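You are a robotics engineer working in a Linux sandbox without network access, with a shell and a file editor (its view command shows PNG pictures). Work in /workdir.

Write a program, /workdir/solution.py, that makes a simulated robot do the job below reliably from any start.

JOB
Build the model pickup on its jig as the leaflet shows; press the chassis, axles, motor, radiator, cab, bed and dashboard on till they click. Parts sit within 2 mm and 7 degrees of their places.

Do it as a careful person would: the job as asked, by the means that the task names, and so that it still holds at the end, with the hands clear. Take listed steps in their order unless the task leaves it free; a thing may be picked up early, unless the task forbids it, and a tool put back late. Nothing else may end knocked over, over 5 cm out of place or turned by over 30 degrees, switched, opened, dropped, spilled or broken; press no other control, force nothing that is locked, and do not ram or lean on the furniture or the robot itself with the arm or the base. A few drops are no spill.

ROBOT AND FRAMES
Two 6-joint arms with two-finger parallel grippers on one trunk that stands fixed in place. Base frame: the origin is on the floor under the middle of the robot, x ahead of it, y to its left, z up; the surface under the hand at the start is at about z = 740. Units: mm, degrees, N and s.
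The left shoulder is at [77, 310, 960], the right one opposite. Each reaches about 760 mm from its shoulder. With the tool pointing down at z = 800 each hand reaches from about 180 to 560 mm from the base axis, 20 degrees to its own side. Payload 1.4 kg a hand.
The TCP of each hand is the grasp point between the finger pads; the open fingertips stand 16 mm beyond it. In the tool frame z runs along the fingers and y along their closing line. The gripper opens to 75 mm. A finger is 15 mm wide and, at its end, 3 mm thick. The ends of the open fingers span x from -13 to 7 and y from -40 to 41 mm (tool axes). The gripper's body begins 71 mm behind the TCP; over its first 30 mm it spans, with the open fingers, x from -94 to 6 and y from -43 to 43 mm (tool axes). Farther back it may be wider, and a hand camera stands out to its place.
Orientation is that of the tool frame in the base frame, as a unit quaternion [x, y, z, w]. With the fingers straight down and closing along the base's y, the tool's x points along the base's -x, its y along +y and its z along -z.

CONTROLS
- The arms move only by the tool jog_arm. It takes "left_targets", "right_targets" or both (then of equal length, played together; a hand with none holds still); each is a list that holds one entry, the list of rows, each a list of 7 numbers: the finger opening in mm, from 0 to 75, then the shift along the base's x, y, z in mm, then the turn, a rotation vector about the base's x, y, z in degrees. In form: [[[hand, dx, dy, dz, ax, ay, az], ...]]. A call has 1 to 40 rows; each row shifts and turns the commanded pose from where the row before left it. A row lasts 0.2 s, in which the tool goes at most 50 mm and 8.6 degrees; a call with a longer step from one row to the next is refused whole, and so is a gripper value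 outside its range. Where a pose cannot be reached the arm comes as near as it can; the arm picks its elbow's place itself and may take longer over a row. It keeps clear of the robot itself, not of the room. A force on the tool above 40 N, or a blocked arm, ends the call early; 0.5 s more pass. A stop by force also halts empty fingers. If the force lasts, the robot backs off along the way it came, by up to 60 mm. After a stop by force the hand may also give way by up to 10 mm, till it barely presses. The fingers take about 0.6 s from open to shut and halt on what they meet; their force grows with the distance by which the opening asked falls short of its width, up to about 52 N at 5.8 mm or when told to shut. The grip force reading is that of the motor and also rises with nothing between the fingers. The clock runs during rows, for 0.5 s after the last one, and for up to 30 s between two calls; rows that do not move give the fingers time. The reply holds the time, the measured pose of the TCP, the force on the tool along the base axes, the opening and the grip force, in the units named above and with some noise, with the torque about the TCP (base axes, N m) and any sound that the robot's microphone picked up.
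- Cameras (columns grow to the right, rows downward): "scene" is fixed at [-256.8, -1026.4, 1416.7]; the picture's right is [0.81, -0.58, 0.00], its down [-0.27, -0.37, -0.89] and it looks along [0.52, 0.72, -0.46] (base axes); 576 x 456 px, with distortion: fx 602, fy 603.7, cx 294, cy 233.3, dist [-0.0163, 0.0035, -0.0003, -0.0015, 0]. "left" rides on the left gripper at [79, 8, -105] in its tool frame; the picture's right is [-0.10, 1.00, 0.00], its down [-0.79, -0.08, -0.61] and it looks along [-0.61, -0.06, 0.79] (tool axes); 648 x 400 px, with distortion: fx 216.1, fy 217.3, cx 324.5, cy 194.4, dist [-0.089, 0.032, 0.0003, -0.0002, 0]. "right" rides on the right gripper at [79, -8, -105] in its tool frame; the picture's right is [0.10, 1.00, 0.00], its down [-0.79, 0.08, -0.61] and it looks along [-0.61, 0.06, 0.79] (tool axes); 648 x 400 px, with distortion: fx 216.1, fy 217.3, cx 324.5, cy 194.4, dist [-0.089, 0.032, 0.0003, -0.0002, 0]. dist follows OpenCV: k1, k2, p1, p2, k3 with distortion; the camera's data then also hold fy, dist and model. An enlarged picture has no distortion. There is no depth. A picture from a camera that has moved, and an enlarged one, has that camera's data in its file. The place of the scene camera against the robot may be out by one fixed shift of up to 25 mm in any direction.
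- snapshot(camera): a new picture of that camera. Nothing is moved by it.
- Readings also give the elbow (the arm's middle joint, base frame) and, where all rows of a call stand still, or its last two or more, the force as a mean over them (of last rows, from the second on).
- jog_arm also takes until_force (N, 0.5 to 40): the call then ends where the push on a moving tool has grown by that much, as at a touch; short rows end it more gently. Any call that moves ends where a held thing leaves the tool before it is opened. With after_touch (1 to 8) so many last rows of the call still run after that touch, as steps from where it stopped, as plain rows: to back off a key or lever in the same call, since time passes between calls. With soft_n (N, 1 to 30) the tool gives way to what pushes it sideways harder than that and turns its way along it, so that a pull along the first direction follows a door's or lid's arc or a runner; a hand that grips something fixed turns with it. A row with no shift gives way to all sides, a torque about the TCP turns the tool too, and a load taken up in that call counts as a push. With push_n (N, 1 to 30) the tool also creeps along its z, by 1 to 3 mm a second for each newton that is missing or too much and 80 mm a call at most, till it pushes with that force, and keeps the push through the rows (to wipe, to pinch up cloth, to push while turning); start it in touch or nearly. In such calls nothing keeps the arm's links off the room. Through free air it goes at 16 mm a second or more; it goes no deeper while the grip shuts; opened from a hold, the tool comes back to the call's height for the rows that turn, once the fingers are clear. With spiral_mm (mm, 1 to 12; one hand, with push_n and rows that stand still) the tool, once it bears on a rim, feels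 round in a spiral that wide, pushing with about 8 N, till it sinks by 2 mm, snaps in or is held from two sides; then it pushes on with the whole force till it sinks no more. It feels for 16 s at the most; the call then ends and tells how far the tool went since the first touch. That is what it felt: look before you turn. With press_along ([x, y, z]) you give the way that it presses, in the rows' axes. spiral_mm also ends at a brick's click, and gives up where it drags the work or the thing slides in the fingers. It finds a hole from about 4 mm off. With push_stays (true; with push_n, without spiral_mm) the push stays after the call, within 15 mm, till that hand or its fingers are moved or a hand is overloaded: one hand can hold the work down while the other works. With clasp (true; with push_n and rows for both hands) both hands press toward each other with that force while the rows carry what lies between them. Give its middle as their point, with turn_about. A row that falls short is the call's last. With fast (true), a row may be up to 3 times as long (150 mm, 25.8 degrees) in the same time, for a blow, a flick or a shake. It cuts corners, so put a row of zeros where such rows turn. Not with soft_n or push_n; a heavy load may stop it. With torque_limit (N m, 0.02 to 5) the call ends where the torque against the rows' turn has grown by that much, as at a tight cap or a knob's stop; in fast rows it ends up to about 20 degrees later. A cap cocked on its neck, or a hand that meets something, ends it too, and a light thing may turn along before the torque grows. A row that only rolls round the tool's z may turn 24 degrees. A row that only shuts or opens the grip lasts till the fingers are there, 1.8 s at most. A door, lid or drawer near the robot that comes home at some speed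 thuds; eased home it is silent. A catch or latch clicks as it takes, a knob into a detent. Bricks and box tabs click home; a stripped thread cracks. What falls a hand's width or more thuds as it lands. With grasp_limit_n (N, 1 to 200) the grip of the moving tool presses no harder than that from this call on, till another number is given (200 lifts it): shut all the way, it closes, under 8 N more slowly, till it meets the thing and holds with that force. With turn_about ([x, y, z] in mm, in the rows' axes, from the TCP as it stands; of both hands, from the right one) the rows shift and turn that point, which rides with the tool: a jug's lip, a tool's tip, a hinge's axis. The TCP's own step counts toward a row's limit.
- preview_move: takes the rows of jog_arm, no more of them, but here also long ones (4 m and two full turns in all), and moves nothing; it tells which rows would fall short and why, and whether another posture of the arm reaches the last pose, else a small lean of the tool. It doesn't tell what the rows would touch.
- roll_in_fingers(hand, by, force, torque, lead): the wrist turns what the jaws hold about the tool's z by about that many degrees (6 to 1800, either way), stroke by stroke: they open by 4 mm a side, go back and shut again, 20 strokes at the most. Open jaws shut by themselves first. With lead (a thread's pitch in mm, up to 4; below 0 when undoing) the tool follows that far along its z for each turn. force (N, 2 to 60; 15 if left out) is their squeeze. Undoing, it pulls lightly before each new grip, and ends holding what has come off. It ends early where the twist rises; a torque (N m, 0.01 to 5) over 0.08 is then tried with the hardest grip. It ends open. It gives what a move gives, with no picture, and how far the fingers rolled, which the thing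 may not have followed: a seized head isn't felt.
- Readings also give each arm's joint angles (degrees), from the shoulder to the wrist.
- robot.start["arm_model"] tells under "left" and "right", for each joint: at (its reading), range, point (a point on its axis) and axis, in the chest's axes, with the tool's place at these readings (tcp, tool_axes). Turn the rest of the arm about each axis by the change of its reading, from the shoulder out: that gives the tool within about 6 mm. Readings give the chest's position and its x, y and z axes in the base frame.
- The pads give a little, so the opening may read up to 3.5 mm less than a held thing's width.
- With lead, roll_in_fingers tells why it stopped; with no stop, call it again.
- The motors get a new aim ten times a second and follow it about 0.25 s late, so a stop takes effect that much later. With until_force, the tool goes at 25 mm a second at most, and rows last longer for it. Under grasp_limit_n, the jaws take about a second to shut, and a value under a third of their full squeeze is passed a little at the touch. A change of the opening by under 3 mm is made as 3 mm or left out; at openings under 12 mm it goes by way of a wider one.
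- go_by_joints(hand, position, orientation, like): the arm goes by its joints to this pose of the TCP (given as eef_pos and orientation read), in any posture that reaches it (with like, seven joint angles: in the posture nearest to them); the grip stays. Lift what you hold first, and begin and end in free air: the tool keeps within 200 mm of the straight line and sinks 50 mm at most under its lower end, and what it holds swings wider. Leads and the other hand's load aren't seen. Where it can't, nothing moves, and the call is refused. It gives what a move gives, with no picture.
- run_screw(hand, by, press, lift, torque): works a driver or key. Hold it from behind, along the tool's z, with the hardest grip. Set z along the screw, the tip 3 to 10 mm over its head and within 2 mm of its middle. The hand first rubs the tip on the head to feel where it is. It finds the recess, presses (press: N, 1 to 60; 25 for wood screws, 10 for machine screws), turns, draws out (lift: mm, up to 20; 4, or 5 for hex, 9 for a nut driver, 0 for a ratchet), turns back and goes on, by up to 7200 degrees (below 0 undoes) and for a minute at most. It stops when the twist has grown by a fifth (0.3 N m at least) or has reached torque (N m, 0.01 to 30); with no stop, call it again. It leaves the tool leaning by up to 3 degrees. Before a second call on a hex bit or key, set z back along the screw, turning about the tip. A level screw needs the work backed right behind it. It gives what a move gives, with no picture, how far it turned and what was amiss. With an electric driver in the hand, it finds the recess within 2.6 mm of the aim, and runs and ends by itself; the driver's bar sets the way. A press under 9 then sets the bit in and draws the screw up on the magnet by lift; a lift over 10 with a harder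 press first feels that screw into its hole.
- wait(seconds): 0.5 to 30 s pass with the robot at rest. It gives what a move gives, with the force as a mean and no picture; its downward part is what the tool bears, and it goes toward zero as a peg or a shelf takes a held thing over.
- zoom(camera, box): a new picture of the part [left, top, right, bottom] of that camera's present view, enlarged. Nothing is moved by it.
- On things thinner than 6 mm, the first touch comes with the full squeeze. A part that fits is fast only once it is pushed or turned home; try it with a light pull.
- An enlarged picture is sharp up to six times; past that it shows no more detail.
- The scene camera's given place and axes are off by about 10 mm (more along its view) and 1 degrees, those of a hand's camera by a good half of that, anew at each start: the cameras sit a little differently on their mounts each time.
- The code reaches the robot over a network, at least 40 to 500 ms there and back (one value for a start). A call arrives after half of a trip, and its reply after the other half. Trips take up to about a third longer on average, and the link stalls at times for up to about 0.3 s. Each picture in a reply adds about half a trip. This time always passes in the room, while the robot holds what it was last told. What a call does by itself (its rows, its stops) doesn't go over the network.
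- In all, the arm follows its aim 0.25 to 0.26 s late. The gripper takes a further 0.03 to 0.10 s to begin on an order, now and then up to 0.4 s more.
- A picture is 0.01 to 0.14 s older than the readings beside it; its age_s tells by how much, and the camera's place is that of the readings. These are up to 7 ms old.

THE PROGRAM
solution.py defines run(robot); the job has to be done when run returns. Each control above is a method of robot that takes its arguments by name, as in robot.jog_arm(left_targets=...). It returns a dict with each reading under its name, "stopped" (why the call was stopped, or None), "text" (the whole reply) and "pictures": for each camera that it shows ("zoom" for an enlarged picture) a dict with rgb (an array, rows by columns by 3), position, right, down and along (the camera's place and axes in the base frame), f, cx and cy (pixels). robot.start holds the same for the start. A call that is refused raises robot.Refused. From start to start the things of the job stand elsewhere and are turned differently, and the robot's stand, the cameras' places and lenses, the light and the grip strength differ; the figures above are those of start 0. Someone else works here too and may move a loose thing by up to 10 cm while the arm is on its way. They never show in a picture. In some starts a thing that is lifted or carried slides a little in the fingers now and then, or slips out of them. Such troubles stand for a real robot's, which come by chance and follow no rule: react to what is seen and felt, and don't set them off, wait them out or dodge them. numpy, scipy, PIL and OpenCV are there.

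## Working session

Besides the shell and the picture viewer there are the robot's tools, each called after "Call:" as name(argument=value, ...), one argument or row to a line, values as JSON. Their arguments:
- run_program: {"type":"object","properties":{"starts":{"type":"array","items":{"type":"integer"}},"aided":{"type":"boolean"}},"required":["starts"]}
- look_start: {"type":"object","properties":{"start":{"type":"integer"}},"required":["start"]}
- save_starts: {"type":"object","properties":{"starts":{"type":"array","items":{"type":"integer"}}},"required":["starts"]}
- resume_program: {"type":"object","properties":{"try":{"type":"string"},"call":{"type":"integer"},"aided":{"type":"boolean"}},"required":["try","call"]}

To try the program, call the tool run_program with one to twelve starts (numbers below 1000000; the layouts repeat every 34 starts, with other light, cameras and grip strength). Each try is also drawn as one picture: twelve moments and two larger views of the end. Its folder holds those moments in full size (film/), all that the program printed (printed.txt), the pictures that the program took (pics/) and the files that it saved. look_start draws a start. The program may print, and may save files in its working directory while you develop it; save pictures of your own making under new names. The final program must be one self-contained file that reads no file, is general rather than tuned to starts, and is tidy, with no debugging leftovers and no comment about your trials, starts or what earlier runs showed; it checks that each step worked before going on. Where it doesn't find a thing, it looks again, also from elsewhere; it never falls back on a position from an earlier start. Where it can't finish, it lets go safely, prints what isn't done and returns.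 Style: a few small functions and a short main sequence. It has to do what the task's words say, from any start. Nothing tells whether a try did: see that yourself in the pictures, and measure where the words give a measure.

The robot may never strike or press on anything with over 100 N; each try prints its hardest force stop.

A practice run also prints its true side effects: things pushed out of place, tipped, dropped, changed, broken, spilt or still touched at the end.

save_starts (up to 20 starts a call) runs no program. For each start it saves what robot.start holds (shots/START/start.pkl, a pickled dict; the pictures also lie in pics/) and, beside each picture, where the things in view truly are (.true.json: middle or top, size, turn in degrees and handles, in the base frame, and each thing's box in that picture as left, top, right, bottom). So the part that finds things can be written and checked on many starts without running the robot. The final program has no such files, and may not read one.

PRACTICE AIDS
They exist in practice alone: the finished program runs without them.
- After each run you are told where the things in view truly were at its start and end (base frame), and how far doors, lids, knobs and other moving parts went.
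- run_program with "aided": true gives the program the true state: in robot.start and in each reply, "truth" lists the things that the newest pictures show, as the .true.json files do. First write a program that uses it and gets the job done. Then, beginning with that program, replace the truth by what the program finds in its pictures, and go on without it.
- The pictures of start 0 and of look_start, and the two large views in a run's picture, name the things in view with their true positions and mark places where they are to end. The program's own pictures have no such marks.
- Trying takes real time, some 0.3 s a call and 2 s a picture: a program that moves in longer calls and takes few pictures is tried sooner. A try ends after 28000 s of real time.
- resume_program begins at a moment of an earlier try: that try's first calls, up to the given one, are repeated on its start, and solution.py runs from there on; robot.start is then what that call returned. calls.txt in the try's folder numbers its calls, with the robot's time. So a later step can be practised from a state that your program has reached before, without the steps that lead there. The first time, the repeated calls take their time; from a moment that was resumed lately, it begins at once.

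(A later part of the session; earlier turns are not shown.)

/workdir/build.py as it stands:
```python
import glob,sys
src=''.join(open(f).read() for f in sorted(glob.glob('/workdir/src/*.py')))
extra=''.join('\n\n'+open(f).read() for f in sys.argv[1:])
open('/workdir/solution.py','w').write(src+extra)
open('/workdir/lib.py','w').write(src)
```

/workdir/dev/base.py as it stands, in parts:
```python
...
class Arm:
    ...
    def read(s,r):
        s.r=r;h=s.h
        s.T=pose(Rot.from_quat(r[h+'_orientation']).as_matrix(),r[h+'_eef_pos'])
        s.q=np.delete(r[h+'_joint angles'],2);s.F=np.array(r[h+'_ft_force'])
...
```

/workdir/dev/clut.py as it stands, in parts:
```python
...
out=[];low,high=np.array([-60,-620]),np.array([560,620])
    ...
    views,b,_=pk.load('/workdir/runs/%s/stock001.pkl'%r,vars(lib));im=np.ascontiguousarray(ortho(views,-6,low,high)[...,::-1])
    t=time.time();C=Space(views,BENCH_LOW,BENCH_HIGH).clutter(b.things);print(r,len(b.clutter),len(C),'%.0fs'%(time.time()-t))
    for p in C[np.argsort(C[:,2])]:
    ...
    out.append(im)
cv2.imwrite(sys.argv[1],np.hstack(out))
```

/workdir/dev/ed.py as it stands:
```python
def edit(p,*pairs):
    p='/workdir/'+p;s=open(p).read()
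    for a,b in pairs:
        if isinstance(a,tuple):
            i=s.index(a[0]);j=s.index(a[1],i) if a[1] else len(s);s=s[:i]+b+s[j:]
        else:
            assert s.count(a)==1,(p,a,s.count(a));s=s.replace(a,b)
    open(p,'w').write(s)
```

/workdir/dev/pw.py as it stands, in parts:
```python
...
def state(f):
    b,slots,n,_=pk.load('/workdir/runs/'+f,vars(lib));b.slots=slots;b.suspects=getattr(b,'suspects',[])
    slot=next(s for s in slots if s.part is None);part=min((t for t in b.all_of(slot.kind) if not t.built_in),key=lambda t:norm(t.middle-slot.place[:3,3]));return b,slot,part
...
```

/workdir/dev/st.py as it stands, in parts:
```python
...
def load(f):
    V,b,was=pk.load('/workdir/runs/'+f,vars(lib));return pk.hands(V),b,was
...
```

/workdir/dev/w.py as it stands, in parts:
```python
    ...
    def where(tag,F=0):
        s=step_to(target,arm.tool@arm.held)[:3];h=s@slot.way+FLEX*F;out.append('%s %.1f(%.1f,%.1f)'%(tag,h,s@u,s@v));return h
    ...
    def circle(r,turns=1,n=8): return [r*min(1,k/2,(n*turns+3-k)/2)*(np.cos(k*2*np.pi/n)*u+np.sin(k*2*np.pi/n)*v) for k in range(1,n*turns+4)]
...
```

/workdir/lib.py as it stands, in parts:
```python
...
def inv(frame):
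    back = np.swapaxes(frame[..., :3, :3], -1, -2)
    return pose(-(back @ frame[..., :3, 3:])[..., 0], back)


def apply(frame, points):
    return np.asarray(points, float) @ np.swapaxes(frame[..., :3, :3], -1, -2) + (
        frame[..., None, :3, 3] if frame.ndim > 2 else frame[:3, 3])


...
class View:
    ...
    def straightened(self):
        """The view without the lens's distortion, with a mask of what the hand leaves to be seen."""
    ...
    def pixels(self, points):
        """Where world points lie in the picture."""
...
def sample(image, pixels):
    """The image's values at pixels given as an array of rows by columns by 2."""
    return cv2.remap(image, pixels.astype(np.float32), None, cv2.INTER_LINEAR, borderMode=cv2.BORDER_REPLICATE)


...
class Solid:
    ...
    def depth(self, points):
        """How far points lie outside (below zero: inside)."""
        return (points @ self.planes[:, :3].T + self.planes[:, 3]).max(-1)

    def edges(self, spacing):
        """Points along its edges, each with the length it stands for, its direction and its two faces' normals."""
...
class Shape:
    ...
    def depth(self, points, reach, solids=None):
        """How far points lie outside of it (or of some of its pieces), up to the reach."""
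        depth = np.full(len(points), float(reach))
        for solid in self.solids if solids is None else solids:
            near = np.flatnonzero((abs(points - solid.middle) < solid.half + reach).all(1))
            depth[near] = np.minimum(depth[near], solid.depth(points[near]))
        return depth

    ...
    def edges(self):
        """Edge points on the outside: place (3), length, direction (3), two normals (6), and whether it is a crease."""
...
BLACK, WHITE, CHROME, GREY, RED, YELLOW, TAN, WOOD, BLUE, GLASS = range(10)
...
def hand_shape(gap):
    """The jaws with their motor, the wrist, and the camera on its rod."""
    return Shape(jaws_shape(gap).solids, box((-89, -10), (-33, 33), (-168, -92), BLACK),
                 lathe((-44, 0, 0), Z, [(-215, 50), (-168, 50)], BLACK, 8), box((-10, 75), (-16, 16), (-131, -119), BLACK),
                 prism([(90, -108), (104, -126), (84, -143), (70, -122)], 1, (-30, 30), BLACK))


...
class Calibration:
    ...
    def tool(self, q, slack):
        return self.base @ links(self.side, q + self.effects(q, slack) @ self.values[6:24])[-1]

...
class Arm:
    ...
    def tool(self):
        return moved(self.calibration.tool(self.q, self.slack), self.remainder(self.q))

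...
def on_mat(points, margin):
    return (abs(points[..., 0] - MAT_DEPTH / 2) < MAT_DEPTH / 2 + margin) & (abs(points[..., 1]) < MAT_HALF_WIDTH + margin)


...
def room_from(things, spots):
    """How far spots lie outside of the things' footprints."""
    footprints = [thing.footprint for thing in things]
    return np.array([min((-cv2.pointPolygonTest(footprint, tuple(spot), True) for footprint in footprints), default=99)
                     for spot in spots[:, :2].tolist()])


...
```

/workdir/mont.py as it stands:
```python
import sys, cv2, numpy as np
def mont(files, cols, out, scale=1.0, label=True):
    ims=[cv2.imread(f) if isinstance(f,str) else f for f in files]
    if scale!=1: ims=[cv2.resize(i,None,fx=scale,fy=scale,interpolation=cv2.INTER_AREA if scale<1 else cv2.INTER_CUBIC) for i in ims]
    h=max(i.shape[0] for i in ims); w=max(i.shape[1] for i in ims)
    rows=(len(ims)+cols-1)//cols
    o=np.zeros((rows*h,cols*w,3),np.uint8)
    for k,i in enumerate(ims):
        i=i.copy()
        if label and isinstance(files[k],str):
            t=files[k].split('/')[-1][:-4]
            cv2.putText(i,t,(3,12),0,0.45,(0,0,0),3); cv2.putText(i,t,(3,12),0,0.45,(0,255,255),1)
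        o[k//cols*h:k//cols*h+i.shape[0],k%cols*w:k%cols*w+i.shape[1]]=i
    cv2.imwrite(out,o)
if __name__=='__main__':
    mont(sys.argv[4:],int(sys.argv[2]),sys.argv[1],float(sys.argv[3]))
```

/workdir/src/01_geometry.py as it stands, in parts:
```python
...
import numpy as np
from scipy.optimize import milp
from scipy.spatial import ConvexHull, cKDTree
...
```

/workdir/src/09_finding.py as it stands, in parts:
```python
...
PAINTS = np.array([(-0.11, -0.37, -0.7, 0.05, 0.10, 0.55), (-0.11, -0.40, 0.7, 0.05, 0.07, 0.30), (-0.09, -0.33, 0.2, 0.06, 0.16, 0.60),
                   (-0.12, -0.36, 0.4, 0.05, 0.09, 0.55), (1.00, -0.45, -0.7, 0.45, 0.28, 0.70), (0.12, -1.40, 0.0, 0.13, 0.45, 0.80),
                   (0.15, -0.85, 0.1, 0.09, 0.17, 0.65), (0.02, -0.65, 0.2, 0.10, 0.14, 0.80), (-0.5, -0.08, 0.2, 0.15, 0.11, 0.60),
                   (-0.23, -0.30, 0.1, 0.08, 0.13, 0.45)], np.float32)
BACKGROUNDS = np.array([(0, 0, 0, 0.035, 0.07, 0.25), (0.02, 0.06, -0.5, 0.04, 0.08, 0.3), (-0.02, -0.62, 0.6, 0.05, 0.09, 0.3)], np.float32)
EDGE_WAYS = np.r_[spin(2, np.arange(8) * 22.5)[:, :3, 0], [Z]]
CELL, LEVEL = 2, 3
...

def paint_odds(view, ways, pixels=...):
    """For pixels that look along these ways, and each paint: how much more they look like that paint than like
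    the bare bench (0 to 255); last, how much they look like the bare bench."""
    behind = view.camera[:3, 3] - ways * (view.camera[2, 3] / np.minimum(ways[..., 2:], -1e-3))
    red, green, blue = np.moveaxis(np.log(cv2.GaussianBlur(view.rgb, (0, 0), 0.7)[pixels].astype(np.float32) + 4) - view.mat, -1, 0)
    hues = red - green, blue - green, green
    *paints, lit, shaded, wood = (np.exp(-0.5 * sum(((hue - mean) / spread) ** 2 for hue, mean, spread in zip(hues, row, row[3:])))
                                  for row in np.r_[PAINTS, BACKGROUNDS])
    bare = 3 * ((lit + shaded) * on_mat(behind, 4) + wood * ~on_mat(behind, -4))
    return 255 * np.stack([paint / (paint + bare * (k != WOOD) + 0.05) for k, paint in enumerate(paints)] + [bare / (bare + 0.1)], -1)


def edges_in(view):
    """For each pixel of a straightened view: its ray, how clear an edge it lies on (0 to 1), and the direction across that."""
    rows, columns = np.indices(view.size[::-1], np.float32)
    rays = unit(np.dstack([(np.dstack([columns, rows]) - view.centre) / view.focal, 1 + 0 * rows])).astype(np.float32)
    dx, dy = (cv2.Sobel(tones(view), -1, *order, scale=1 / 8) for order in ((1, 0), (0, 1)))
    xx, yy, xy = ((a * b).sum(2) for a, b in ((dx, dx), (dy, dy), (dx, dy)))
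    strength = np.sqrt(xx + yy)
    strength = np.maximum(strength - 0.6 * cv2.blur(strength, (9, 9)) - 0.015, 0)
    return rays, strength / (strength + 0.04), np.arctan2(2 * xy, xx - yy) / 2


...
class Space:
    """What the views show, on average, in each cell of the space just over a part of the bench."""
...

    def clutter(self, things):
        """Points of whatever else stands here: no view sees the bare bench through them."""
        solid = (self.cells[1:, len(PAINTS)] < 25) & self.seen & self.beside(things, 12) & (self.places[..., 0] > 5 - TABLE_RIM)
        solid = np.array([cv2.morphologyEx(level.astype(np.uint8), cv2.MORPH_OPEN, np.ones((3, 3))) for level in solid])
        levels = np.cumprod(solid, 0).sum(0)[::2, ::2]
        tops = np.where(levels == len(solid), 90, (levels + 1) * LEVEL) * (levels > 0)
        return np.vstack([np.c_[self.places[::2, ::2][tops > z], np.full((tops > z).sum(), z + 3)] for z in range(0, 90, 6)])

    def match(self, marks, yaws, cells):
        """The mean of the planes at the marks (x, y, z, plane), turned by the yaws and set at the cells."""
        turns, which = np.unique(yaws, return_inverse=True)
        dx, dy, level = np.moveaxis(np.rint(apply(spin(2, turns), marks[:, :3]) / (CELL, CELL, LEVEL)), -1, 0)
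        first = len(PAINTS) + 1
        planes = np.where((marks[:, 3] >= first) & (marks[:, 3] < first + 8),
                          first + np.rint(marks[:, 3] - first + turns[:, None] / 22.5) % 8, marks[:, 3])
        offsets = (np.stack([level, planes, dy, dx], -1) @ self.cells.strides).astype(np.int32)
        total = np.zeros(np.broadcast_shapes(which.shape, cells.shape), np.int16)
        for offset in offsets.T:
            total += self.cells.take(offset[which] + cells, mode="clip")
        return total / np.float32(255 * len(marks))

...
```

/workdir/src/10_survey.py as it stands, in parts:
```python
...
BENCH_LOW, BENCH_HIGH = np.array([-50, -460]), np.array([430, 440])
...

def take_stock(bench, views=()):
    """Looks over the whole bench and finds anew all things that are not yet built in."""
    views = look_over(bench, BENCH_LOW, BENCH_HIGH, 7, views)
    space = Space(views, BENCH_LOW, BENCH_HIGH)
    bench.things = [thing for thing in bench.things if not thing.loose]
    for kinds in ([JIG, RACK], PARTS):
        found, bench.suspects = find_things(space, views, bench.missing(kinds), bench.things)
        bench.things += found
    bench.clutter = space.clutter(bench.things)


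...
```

View /tmp/m.png

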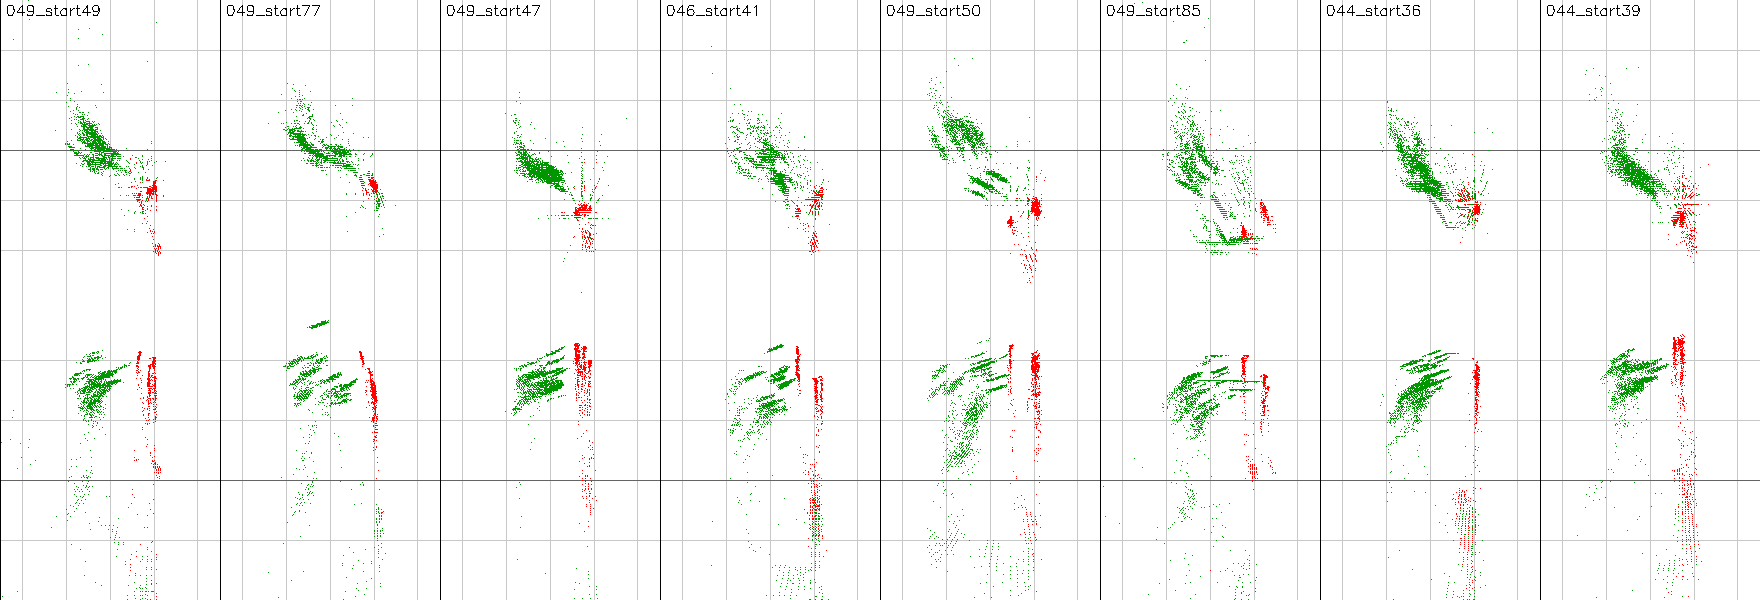

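```bash
cd /workdir && export OMP_NUM_THREADS=1 OPENBLAS_NUM_THREADS=1; grep -n "clutter" src/*.py | cut -c1-170; python - <<'E'
import sys;sys.path.insert(0,'dev')
from ed import edit
edit('src/09_finding.py',
("BACKGROUNDS = np.array([(0, 0, 0, 0.035, 0.07, 0.25), (0.02, 0.06, -0.5, 0.04, 0.08, 0.3), (-0.02, -0.62, 0.6, 0.05, 0.09, 0.3)], np.float32)\n",
 "MAT_TONES = np.array([(0, 0, 0, 0.035, 0.07, 0.25), (0.02, 0.06, -0.5, 0.04, 0.08, 0.3)], np.float32)\n"
 "LIT_TABLE, ANY_TABLE = np.array([(-0.02, -0.62, 0.6, 0.05, 0.09, 0.3), (-0.02, -0.68, 0.6, 0.09, 0.08, 0.6)], np.float32)\n"),
(("def paint_odds(","def edges_in("),'''def paint_odds(view, ways, pixels=..., paints=PAINTS, table=LIT_TABLE):
    """For pixels that look along these ways, and each paint: how much more they look like that paint than like
    the bare bench (0 to 255); last, how much they look like the bare bench."""
    behind = view.camera[:3, 3] - ways * (view.camera[2, 3] / np.minimum(ways[..., 2:], -1e-3))
    red, green, blue = np.moveaxis(np.log(cv2.GaussianBlur(view.rgb, (0, 0), 0.7)[pixels].astype(np.float32) + 4) - view.mat, -1, 0)
    hues = red - green, blue - green, green
    *paints, lit, shaded, wood = (np.exp(-0.5 * sum(((hue - mean) / spread) ** 2 for hue, mean, spread in zip(hues, row, row[3:])))
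                                  for row in (*paints, *MAT_TONES, table))
    bare = 3 * ((lit + shaded) * on_mat(behind, 4) + wood * ~on_mat(behind, -4))
    return 255 * np.stack([paint / (paint + bare * (k != WOOD) + 0.05) for k, paint in enumerate(paints)] + [bare / (bare + 0.1)], -1)


'''),
(("    def clutter(self, things):","    def match("),""))
edit('src/10_survey.py',
("def take_stock(",'''def find_clutter(views, things):
    """Points of whatever else stands on the table: hardly any view sees the bare bench through them."""
    cells = np.moveaxis(np.mgrid[0:80:6, -20:500:4, -580:580:4], 0, -1)[..., [1, 2, 0]].astype(np.float32)
    total, weights = np.zeros((2, *cells.shape[:3]))
    for view in (view.straightened() for view in views if view.dist.any()):
        ways = edges_in(view)[0] @ view.camera[:3, :3].T
        weight = np.clip(-ways[..., 2] - 0.4, 0, 1) * cv2.erode(view.shown, np.ones((7, 7)), borderValue=0)
        planes = np.dstack([paint_odds(view, ways, paints=(), table=ANY_TABLE)[..., 0] * weight, weight]).astype(np.float32)
        bare, weight = sample(planes, view.pixels(cells).reshape(-1, cells.shape[2], 2)).reshape(*total.shape, 2).transpose(3, 0, 1, 2)
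        total, weights = total + bare, weights + weight
    beside = room_from(things, cells[0].reshape(-1, 3)).reshape(cells.shape[1:3]) > 12
    solid = (total <= np.where(on_mat(cells, 0), 25, 90) * weights) & beside & (cells[..., 0] > np.where(on_mat(cells, 0), 0, 60))
    solid = np.array([cv2.morphologyEx(level.astype(np.uint8), cv2.MORPH_OPEN, np.ones((3, 3))) for level in solid])
    return cells[np.cumprod(solid, 0) > 0].astype(float)


def take_stock('''),
("space.clutter(bench.things)","find_clutter(views, bench.things)"))
s=open('dev/clut.py').read().replace("Space(views,BENCH_LOW,BENCH_HIGH).clutter(b.things)","find_clutter(views,b.things)").replace("s=1.5","s=2.5").replace("/1.5","/2.5").replace("if (p[0]//4+p[1]//4)%2==0: cv2.circle(im,tuple(((p[:2]-low)/2.5).astype(int).tolist()),1,(0,int(255-p[2]*2.8),255),-1)","im[tuple(((p[:2]-low)/2.5).astype(int)[::-1])]=(0,int(255-p[2]*3.2),255)").replace("np.hstack(out))","np.vstack([np.hstack(out[:len(out)//2]),np.hstack(out[len(out)//2:])]))")
open('dev/clut.py','w').write(s)
E
python build.py dev/h.py; python dev/clut.py /tmp/m.png 049_start49 049_start77 049_start47 046_start41 049_start50 049_start85 044_start36 044_start39 044_start35 044_start37 044_start42 045_start45 045_start46 046_start53
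```

```text
src/08_bench.py:118:        self.things, self.clutter, self.slots = [], np.zeros((0, 3)), []
src/08_bench.py:142:        self.clutter = self.clutter[room_from(things, self.clutter) > 12]
src/08_bench.py:156:        return np.vstack([self.clutter, *(apply(frame, shape.cloud) for shape, frame in self.around(*but))])
src/09_finding.py:84:    def clutter(self, things):
src/10_survey.py:63:    bench.clutter = space.clutter(bench.things)
049_start49 2539 42447 3s
049_start77 1213 50912 3s
049_start47 2374 43462 3s
046_start41 4655 50598 3s
049_start50 6430 42531 3s
049_start85 9631 44982 3s
044_start36 8933 48025 3s
044_start39 5151 46006 3s
044_start35 10298 45493 3s
044_start37 4536 45541 3s
044_start42 6924 45099 3s
045_start45 9952 44390 3s
045_start46 4752 47017 3s
046_start53 7836 45319 3s
```

View /tmp/m.png

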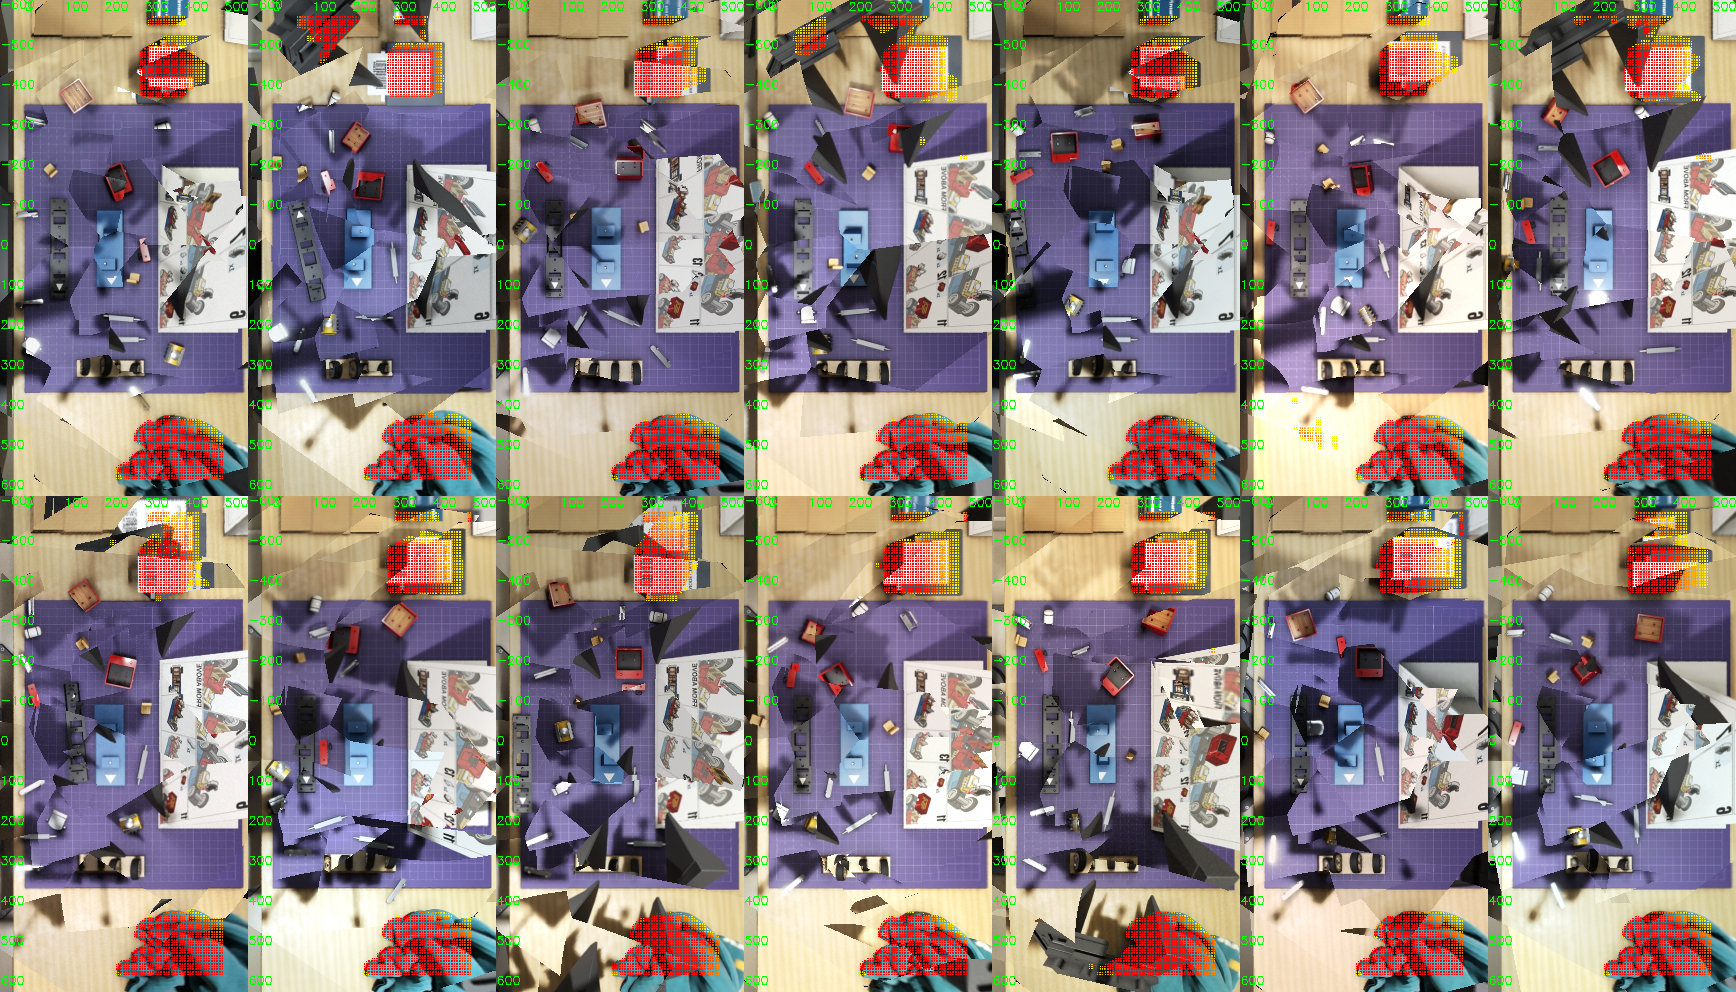

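```bash
cd /workdir && export OMP_NUM_THREADS=1 OPENBLAS_NUM_THREADS=1; cat > /tmp/a.py <<'E'
import sys;sys.path.insert(0,'/workdir/dev')
from pw import *
for f,aim,lead in (('049_start77/s0612.pkl',[-28.7,54.7,81.1,45.3,52.9,95.2],[0.01,3.44,0.9,-4.51,1.11,-0.22]),('049_start77/s0612.pkl',[-28.9,61.9,82.,37.3,54.3,94.8],[0.28,9.39,2.01,-12.43,4.42,-0.47]),('049_start49/s0770.pkl',[-24.,44.2,118.4,14.4,53.3,95.1],[1.3,3.61,0.19,-2.77,3.55,1.83]),('049_start49/s0770.pkl',[-24.2,41.2,119.,16.,53.1,95.],[0.43,1.95,0.5,-1.6,-0.11,0.82])):
    b,slot,part=state(f);a=b.arms[0];q=np.array(aim)-lead;T=a.calibration.tool(q,0);h=hand_shape(36)
    views,b0,_=pk.load('/workdir/runs/%s/stock001.pkl'%f.split('/')[0],vars(lib));C=find_clutter(views,b0.things)
    d=h.depth(apply(inv(T),C),40);print(f,len(C),d.min(),C[d.argmin()],apply(inv(T),C[d.argmin()]))
    B=C[(C[:,1]<-370)&(C[:,1]>-480)&(C[:,0]>200)]
    print([ (z,B[B[:,2]==z,0].min(),B[B[:,2]==z,1].max()) for z in (0,24,48,60,78) if (B[:,2]==z).any()])
    E=apply(T,h.edges[:,:3]);E=E[(E[:,1]<-380)&(E[:,0]>215)];print(' lowest over box region',[(x,E[E[:,0]>x][E[E[:,0]>x][:,2].argmin()]) for x in (215,235,255,275) if (E[:,0]>x).any()])
E
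python /tmp/a.py; python mont.py /tmp/m.png 2 2 shots/15/pics/000_scene.png shots/9/pics/000_right.png
```

```text
049_start77/s0612.pkl 50912 -7.936590068764772 [ 304. -412.   78.] [-86.3  33.8 -59.5]
[(0, np.float64(284.0), np.float64(-380.0)), (24, np.float64(284.0), np.float64(-380.0)), (48, np.float64(284.0), np.float64(-380.0)), (60, np.float64(284.0), np.float64(-380.0)), (78, np.float64(284.0), np.float64(-384.0))]
 lowest over box region [(215, array([ 311.2, -415.3,   66.3])), (235, array([ 311.2, -415.3,   66.3])), (255, array([ 311.2, -415.3,   66.3])), (275, array([ 311.2, -415.3,   66.3]))]
049_start77/s0612.pkl 50912 -9.887107695993905 [ 304. -404.   78.] [-75.8  30.9 -60.8]
[(0, np.float64(284.0), np.float64(-380.0)), (24, np.float64(284.0), np.float64(-380.0)), (48, np.float64(284.0), np.float64(-380.0)), (60, np.float64(284.0), np.float64(-380.0)), (78, np.float64(284.0), np.float64(-384.0))]
 lowest over box region [(215, array([ 310.1, -414.4,   58.3])), (235, array([ 310.1, -414.4,   58.3])), (255, array([ 310.1, -414.4,   58.3])), (275, array([ 310.1, -414.4,   58.3]))]
049_start49/s0770.pkl 42447 17.37070708276923 [ 296. -388.   78.] [  6.7  64.4 -45.4]
[(0, np.float64(288.0), np.float64(-380.0)), (24, np.float64(288.0), np.float64(-380.0)), (48, np.float64(288.0), np.float64(-380.0)), (60, np.float64(288.0), np.float64(-380.0)), (78, np.float64(288.0), np.float64(-384.0))]
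 lowest over box region [(215, array([ 221.6, -435. ,   14.8])), (235, array([ 236.5, -443.5,   15. ])), (255, array([ 255.1, -393.4,   27.2])), (275, array([ 275.3, -381.2,   81.6]))]
049_start49/s0770.pkl 42447 16.970756226804497 [ 296. -388.   78.] [  6.6  64.  -45.3]
[(0, np.float64(288.0), np.float64(-380.0)), (24, np.float64(288.0), np.float64(-380.0)), (48, np.float64(288.0), np.float64(-380.0)), (60, np.float64(288.0), np.float64(-380.0)), (78, np.float64(288.0), np.float64(-384.0))]
 lowest over box region [(215, array([ 220.2, -438. ,   19.4])), (235, array([ 235. , -446.6,   19.8])), (255, array([ 257.8, -382. ,   28.3])), (275, array([ 275.8, -381.1,   82. ]))]
```

```bash
cd /workdir && export OMP_NUM_THREADS=1 OPENBLAS_NUM_THREADS=1; python - <<'E'
import sys;sys.path.insert(0,'dev')
from ed import edit
edit('src/01_geometry.py',("from scipy.optimize","from scipy import ndimage\nfrom scipy.optimize"))
edit('src/10_survey.py',
(("    solid = np.array([cv2.morph","def take_stock("),'''    solid = ndimage.binary_opening(solid, np.ones((1, 3, 3)))
    standing = np.cumprod(solid, 0) > 0
    solid = ndimage.binary_dilation(standing, np.ones((1, 3, 3)), 12, solid & ~on_mat(cells, 0))
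    solid = ndimage.binary_dilation(solid, np.ones((1, 5, 5)), mask=beside[None] & ~on_mat(cells, 0))
    return cells[solid & ~ndimage.binary_erosion(solid)].astype(float)


'''))
E
python build.py dev/h.py; python /tmp/a.py | grep -v lowest | sed 's/np.float64//g'; python dev/clut.py /tmp/m.png 049_start49 049_start77 049_start47 046_start41 049_start50 049_start85 044_start36 044_start39 044_start35 044_start37 044_start42 045_start45 045_start46 046_start53 | tr '\n' ';'
```

```text
049_start77/s0612.pkl 16800 -7.936590068764772 [ 304. -412.   78.] [-86.3  33.8 -59.5]
[(0, (276.0), (-372.0)), (24, (256.0), (-372.0)), (48, (248.0), (-372.0)), (60, (244.0), (-372.0)), (78, (232.0), (-376.0))]
049_start77/s0612.pkl 16800 -9.887107695993905 [ 304. -404.   78.] [-75.8  30.9 -60.8]
[(0, (276.0), (-372.0)), (24, (256.0), (-372.0)), (48, (248.0), (-372.0)), (60, (244.0), (-372.0)), (78, (232.0), (-376.0))]
049_start49/s0770.pkl 13360 -14.652951928765674 [ 244. -412.   78.] [-27.9  31.1 -76.7]
[(0, (280.0), (-372.0)), (24, (264.0), (-372.0)), (48, (252.0), (-372.0)), (60, (244.0), (-372.0)), (78, (236.0), (-376.0))]
049_start49/s0770.pkl 13360 -14.108386697849653 [ 244. -416.   78.] [-32.6  32.9 -76.8]
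[(0, (280.0), (-372.0)), (24, (264.0), (-372.0)), (48, (252.0), (-372.0)), (60, (244.0), (-372.0)), (78, (236.0), (-376.0))]
049_start49 2539 13360 3s;049_start77 1213 16800 3s;049_start47 2374 13941 3s;046_start41 4655 17596 3s;049_start50 6430 13523 3s;049_start85 9631 15859 3s;044_start36 8933 16355 3s;044_start39 5151 14184 3s;044_start35 10298 14867 3s;044_start37 4536 13990 3s;044_start42 6924 14422 3s;045_start45 9952 15317 3s;045_start46 4752 16805 3s;046_start53 7836 14918 3s;
```

View /tmp/m.png

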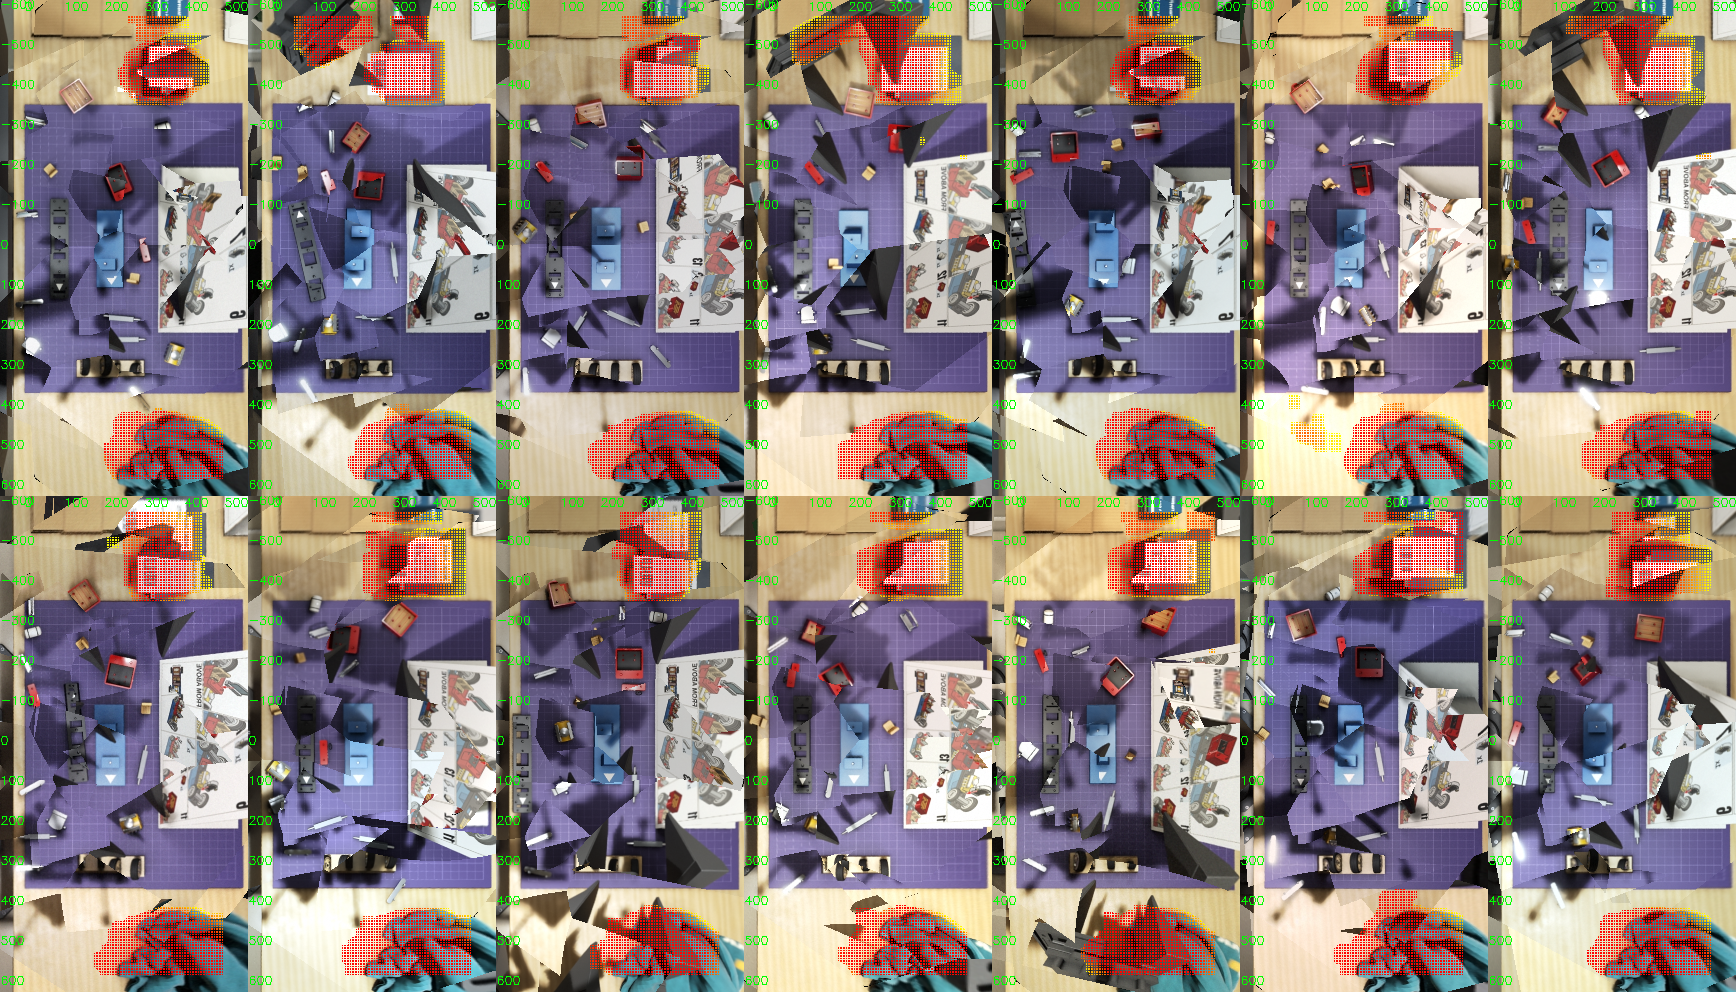

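```bash
cd /workdir; grep -n "STEP" runs/049_start50/log.txt | cut -c1-40 | tr '\n' ';'; echo; sed -n 44,80p runs/049_start50/log.txt | grep -v straight | cut -c1-250; echo ......; sed -n 508,558p runs/049_start50/log.txt | grep -v "straight\|creep pick" | cut -c1-270
```

```text
23:STEP 0 chassis call 218 clock 356 rea;61:STEP 1 axle call 306 clock 513 real 3;77:STEP 2 axle call 348 clock 578 real 4;101:STEP 3 wheel call 392 clock 650 real;120:STEP 4 wheel call 434 clock 713 real;139:STEP 5 wheel call 473 clock 768 real;158:STEP 6 wheel call 515 clock 832 real;177:STEP 7 motor call 562 clock 905 real;197:STEP 8 radiator call 699 clock 1121 ;229:STEP 9 cab call 802 clock 1282 real ;245:STEP 10 seat call 841 clock 1354 rea;264:STEP 11 seat call 881 clock 1416 rea;299:STEP 12 dashboard call 954 clock 154;337:STEP 13 windshield call 1021 clock 1;372:STEP 14 bed call 1135 clock 1835 rea;388:STEP 15 tank call 1173 clock 1904 re;423:STEP 16 roll bar call 1243 clock 202;444:STEP 17 bumper call 1286 clock 2094 ;477:STEP 18 bumper call 1374 clock 2233 ;510:STEP 3 wheel call 1465 clock 2384 re;531:STEP 4 wheel call 1529 clock 2490 re;534:STEP 5 wheel call 1532 clock 2490 re;597:STEP 6 wheel call 1799 clock 3003 re;696:STEP 10 seat call 2138 clock 3745 re;699:STEP 11 seat call 2141 clock 3745 re;702:STEP 13 windshield call 2144 clock 3;705:STEP 15 tank call 2147 clock 3745 re;766:STEP 16 roll bar call 2368 clock 419;769:STEP 17 bumper call 2376 clock 4198 ;772:STEP 18 bumper call 2397 clock 4230 ;
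    fit 13 see_load q0.68 [ 0.5  0.  -0.  -0.1 -0.1 -0.1] 
    picked 275 gap 43.1 held [-0.6  0.4 -0.1 -0.  -0.3  0.1]
    fit 14 see_load q0.75 [-0.1 -0.  -0.1 -0.1 -0.   0. ] 
    creep enter 1 [-0.5 -0.6  2. ] True
    creep enter 7 [-0.2  0.5 -0.4] True
      284 enter rows 6 dt 2.8 aim [ 44.3  53.   63.2  63.7  89.6 -43.1] lead [ 0.32  0.39 -0.5   0.16  0.06  0.26] off [1.  2.5 0.9] F [ 0.8 -0.7  0.2]
      285 creep rows 3 dt 1.5 aim [ 44.6  53.6  63.   63.3  89.7 -42.8] lead [ 0.24  0.73 -0.65  0.14  0.12  0.43] off [0.6 1.9 2.9] F [-1.2  2.  -0.3]
      292 creep rows 5 dt 1.9 aim [ 44.2  55.   64.4  60.7  89.7 -42.7] lead [-0.05  0.56 -0.21 -0.09  0.04  0.07] off [-0.3 -0.4  3.4] F [0.1 0.2 0.5]
      293 creep rows 6 dt 2.1 aim [ 44.   54.9  64.6  60.5  89.6 -42.9] lead [-0.09  0.47 -0.51  0.07 -0.06 -0.02] off [-1.2  0.3  1.6] F [-0.4  0.2  0.3]
      294 creep rows 6 dt 2.2 aim [ 43.9  54.8  64.5  60.6  89.5 -43.1] lead [-0.03  0.23  0.28 -0.47 -0.04 -0.01] off [ 0.  -0.2  3. ] F [-1.7  0.7 -0.1]
      295 creep rows 6 dt 2.1 aim [ 43.9  54.6  65.   60.3  89.5 -43.1] lead [-0.03  0.14  0.18 -0.22 -0.15 -0.06] off [ 0.4 -0.1  1.9] F [ 0.1 -1.1 -0.2]
      296 creep rows 6 dt 2.2 aim [ 43.9  54.5  65.1  60.3  89.4 -43.1] lead [-0.12  0.18 -0.26  0.08 -0.25 -0.12] off [-0.6  0.2  0.5] F [ 1.1 -1.3  0.2]
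      297 creep rows 6 dt 2.1 aim [ 43.9  54.5  64.9  60.5  89.3 -43.2] lead [ 0.03  0.15  0.05 -0.13 -0.12 -0.06] off [0.4 0.3 1.4] F [ 0.1 -0.6  0.2]
      298 creep rows 6 dt 2.1 aim [ 44.   54.4  65.   60.4  89.4 -43.2] lead [ 0.15  0.19 -0.13 -0.08  0.09 -0.  ] off [0.2 1.1 0.9] F [ 1.8 -1.   0.2]
    push push_on 304 F0:6.0/1(0.3,-0.0) F7:1.7/5(-0.4,0.3) F10:1.4/11(-0.7,-0.1) F15:1.6/15(-0.7,-0.1) F20:0.9/20*(-0.9,-0.2) F0:0.3/-1*(0.2,0.4) eased 0.3
STEP 1 axle call 306 clock 513 real 381
  inspect 15 axle True q0.75 [255.6 174.7   4.1] up1.00  [ 0.6 -0.1 -0.8  0.1 -0.9  0.6] 2 views 8s 
  plan axle left w11.8 o[14, 5] 0/1>0/0 last m42,35 1.7s
    fit 16 pick q0.72 [ 0.1  0.5  0.  -0.2 -0.2  0.1] 
    creep pick 2 [1.  0.  1.3] True
    creep pick 1 [-0.5 -0.1  0.2] True
    creep pick 2 [-0.3 -0.4 -0.4] True
    fit 17 see_load q0.67 [ 0.2  0.3  0.  -0.1 -0.2 -0.3] 
    picked 331 gap 11.2 held [-0.9  0.3 -0.6  0.1 -0.2  0.2]
    fit 18 see_load q0.69 [-0.8  0.2  1.3  0.   1.1 -0.2] 
    fit 19 see_truck q0.71 [ 0.  -0.2  0.   0.  -0.  -0.1] at slot [ 0.2 -0.2] 
    creep enter 4 [ 0.1 -0.8  0.5] True
    creep enter 1 [ 0.1 -0.4 -0.1] True
    push push_on 346 F0:6.5/2(0.6,-0.6) F7:7.0/7(0.6,-0.2) F7:1.1/7*(-0.7,0.4) F0:1.0/-1*(-1.1,-0.4) eased 1.0
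STEP 2 axle call 348 clock 578 real 416
  inspect 20 axle True q0.70 [255.4 227.4   5.2] up1.00  [ 0.  -0.2 -0.2  0.3 -0.   0. ] 2 views 8s 
  plan axle left w11.8 o[14, 14] 0/10>0/10 last m60,25 0.7s
    fit 21 pick q0.72 [-0.3  0.2  0.1 -0.1 -0.1 -0. ] 
......
    fit 170 see_truck q0.63 [ 0.1 -0.2 -0.   0.  -0.  -0.1] at slot [-0.1 -0.2] 
    fit 171 height_in q0.63 [-0.1  0.1 -0.3  0.4 -0.3 -0.1] 
STEP 3 wheel call 1465 clock 2384 real 1469
    likeliest 3 q0.71 (170,98,47) up1.00 | q0.41 (174,89,27) up1.00 | q0.25 (173,109,23) up1.00
  inspect 172 wheel True q0.71 [171.   98.7  47.4] up1.00 ASKEW [-2.5  0.5  0.  -1.  -0.2  0.8] 3 views 14s 
  inspect 173 wheel True q0.71 [171.   98.5  47.3] up1.00 ASKEW [-2.5  0.3 -0.2  0.7 -0.3  1. ] 2 views 8s 
  plan wheel left w46.0 o[14, 14] 1/20>-5/25 last m55,52 16.1s
    fit 174 pick q0.81 [-0.1 -0.   0.2  0.   0.2 -0.3] 
    fit 175 see_load q0.80 [ 0.2  0.9 -0.3 -0.1 -0.9  0.2] 
    picked 1509 gap 43.6 held [ 0.2  0.9  0.4  0.  -0.9 -0.2]
    fit 176 see_load q0.80 [ 0.1  0.  -0.1 -0.  -0.1 -0. ] 
    fit 177 see_truck q0.57 [ 0.7  0.3  0.   0.  -0.   0.2] at slot [0.4 0.1] 
    creep enter 1 [ 0.6 -0.2  0.1] True
    creep enter 1 [ 0.4  0.5 -0.2] True
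    push push_on 1522 F0:16.3/1(0.2,-0.4) F2:6.5/0(-1.2,0.9) F2:0.7/3(0.1,0.7) F4:0.1/7(0.2,0.7) F0:0.4/2(0.5,0.1) eased 0.4
    fit 178 push_on q0.79 [-0.5  0.2  0.2 -0.   0.6 -0.2] 
    fit 179 see_truck q0.62 [-0.2  0.1  0.   0.   0.  -0.2] at slot [0.2 0.2] 
    fit 180 height_in q0.80 [-0.6 -0.2  0.1  0.  -0.  -0. ] 
STEP 4 wheel call 1529 clock 2490 real 1539
    fit 181 see_truck q0.63 [ 0.3  0.   0.   0.  -0.   0.1] at slot [0.  0.1] 
    fit 182 height_in q0.80 [ 0.2  0.2 -0.1  0.1 -0.4 -0.3] 
STEP 5 wheel call 1532 clock 2490 real 1541
    likeliest 3 q0.79 (170,-87,47) up1.00 | q0.36 (169,-81,21) up1.00 | q0.28 (168,-99,24) up1.00 | q0.08 (148,-91,20) up1.00
  inspect 183 wheel True q0.79 [170.1 -87.6  47.3] up1.00 ASKEW [-3.8  0.  -0.2  0.7  0.2 -0.8] 3 views 12s 
  inspect 184 wheel True q0.85 [170.2 -87.7  46.9] up1.00 ASKEW [-3.6 -0.  -0.5 -2.6  0.6 -0.1] 2 views 6s 
  plan wheel left w46.0 o[14, 14] 1/30>0/30 last m58,54 38.7s
    fit 185 pick q0.78 [-0.3  0.2  0.1 -0.  -0.2 -0. ] 
    fit 186 see_load q0.79 [ 0.6  0.  -0.2  0.4 -3.6 -1.4] 
    picked 1563 gap 43.8 held [ 1.1  0.2  0.9  0.5 -3.5  1.6]
    fit 187 see_load q0.79 [-0.  -0.  -0.2  0.   1.1 -0.1] 
    fit 188 see_truck q0.15 [-2.7  2.1 -0.   0.  -0.  -1. ] at slot [-4.1  2.8] 
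    fit 189 see_load q0.06 [ 0.5 -0.8  0.  -2.4 -1.4  0.1] UNSURE
  !! 1576 jog_arm new stopped in row 1 (left hand): the held thing left the tool; the commanded pose is now the measured one
  MISHAP 1576 the jig has moved ['carry', 'mount', 'see_truck']
    fit 190 find_truck q0.25 [-8.5 -1.2  0.  -0.   0.  -0.2] 
    fit 191 find_truck q0.35 [-0.4 -7.3  0.   0.   0.  -0.5] 
    fit 192 find_truck q0.53 [-0.2 -6.9  0.  -0.  -0.  -0.8] 
    fit 193 find_truck q0.28 [-2.2 -2.7  0.   0.  -0.  -2.1] 
    fit 194 find_truck q0.32 [-2.2 -2.8  0.   0.   0.  -2. ] 
    fit 195 find_truck q0.31 [-1.7 -6.1  0.  -0.  -0.   1.4] 
    fit 196 find_truck q0.26 [-1.7 -0.8  0.  -0.  -0.   1.8] 
    fit 197 find_truck q0.60 [-0.1  0.   0.1  0.   0.   0.1] 
```

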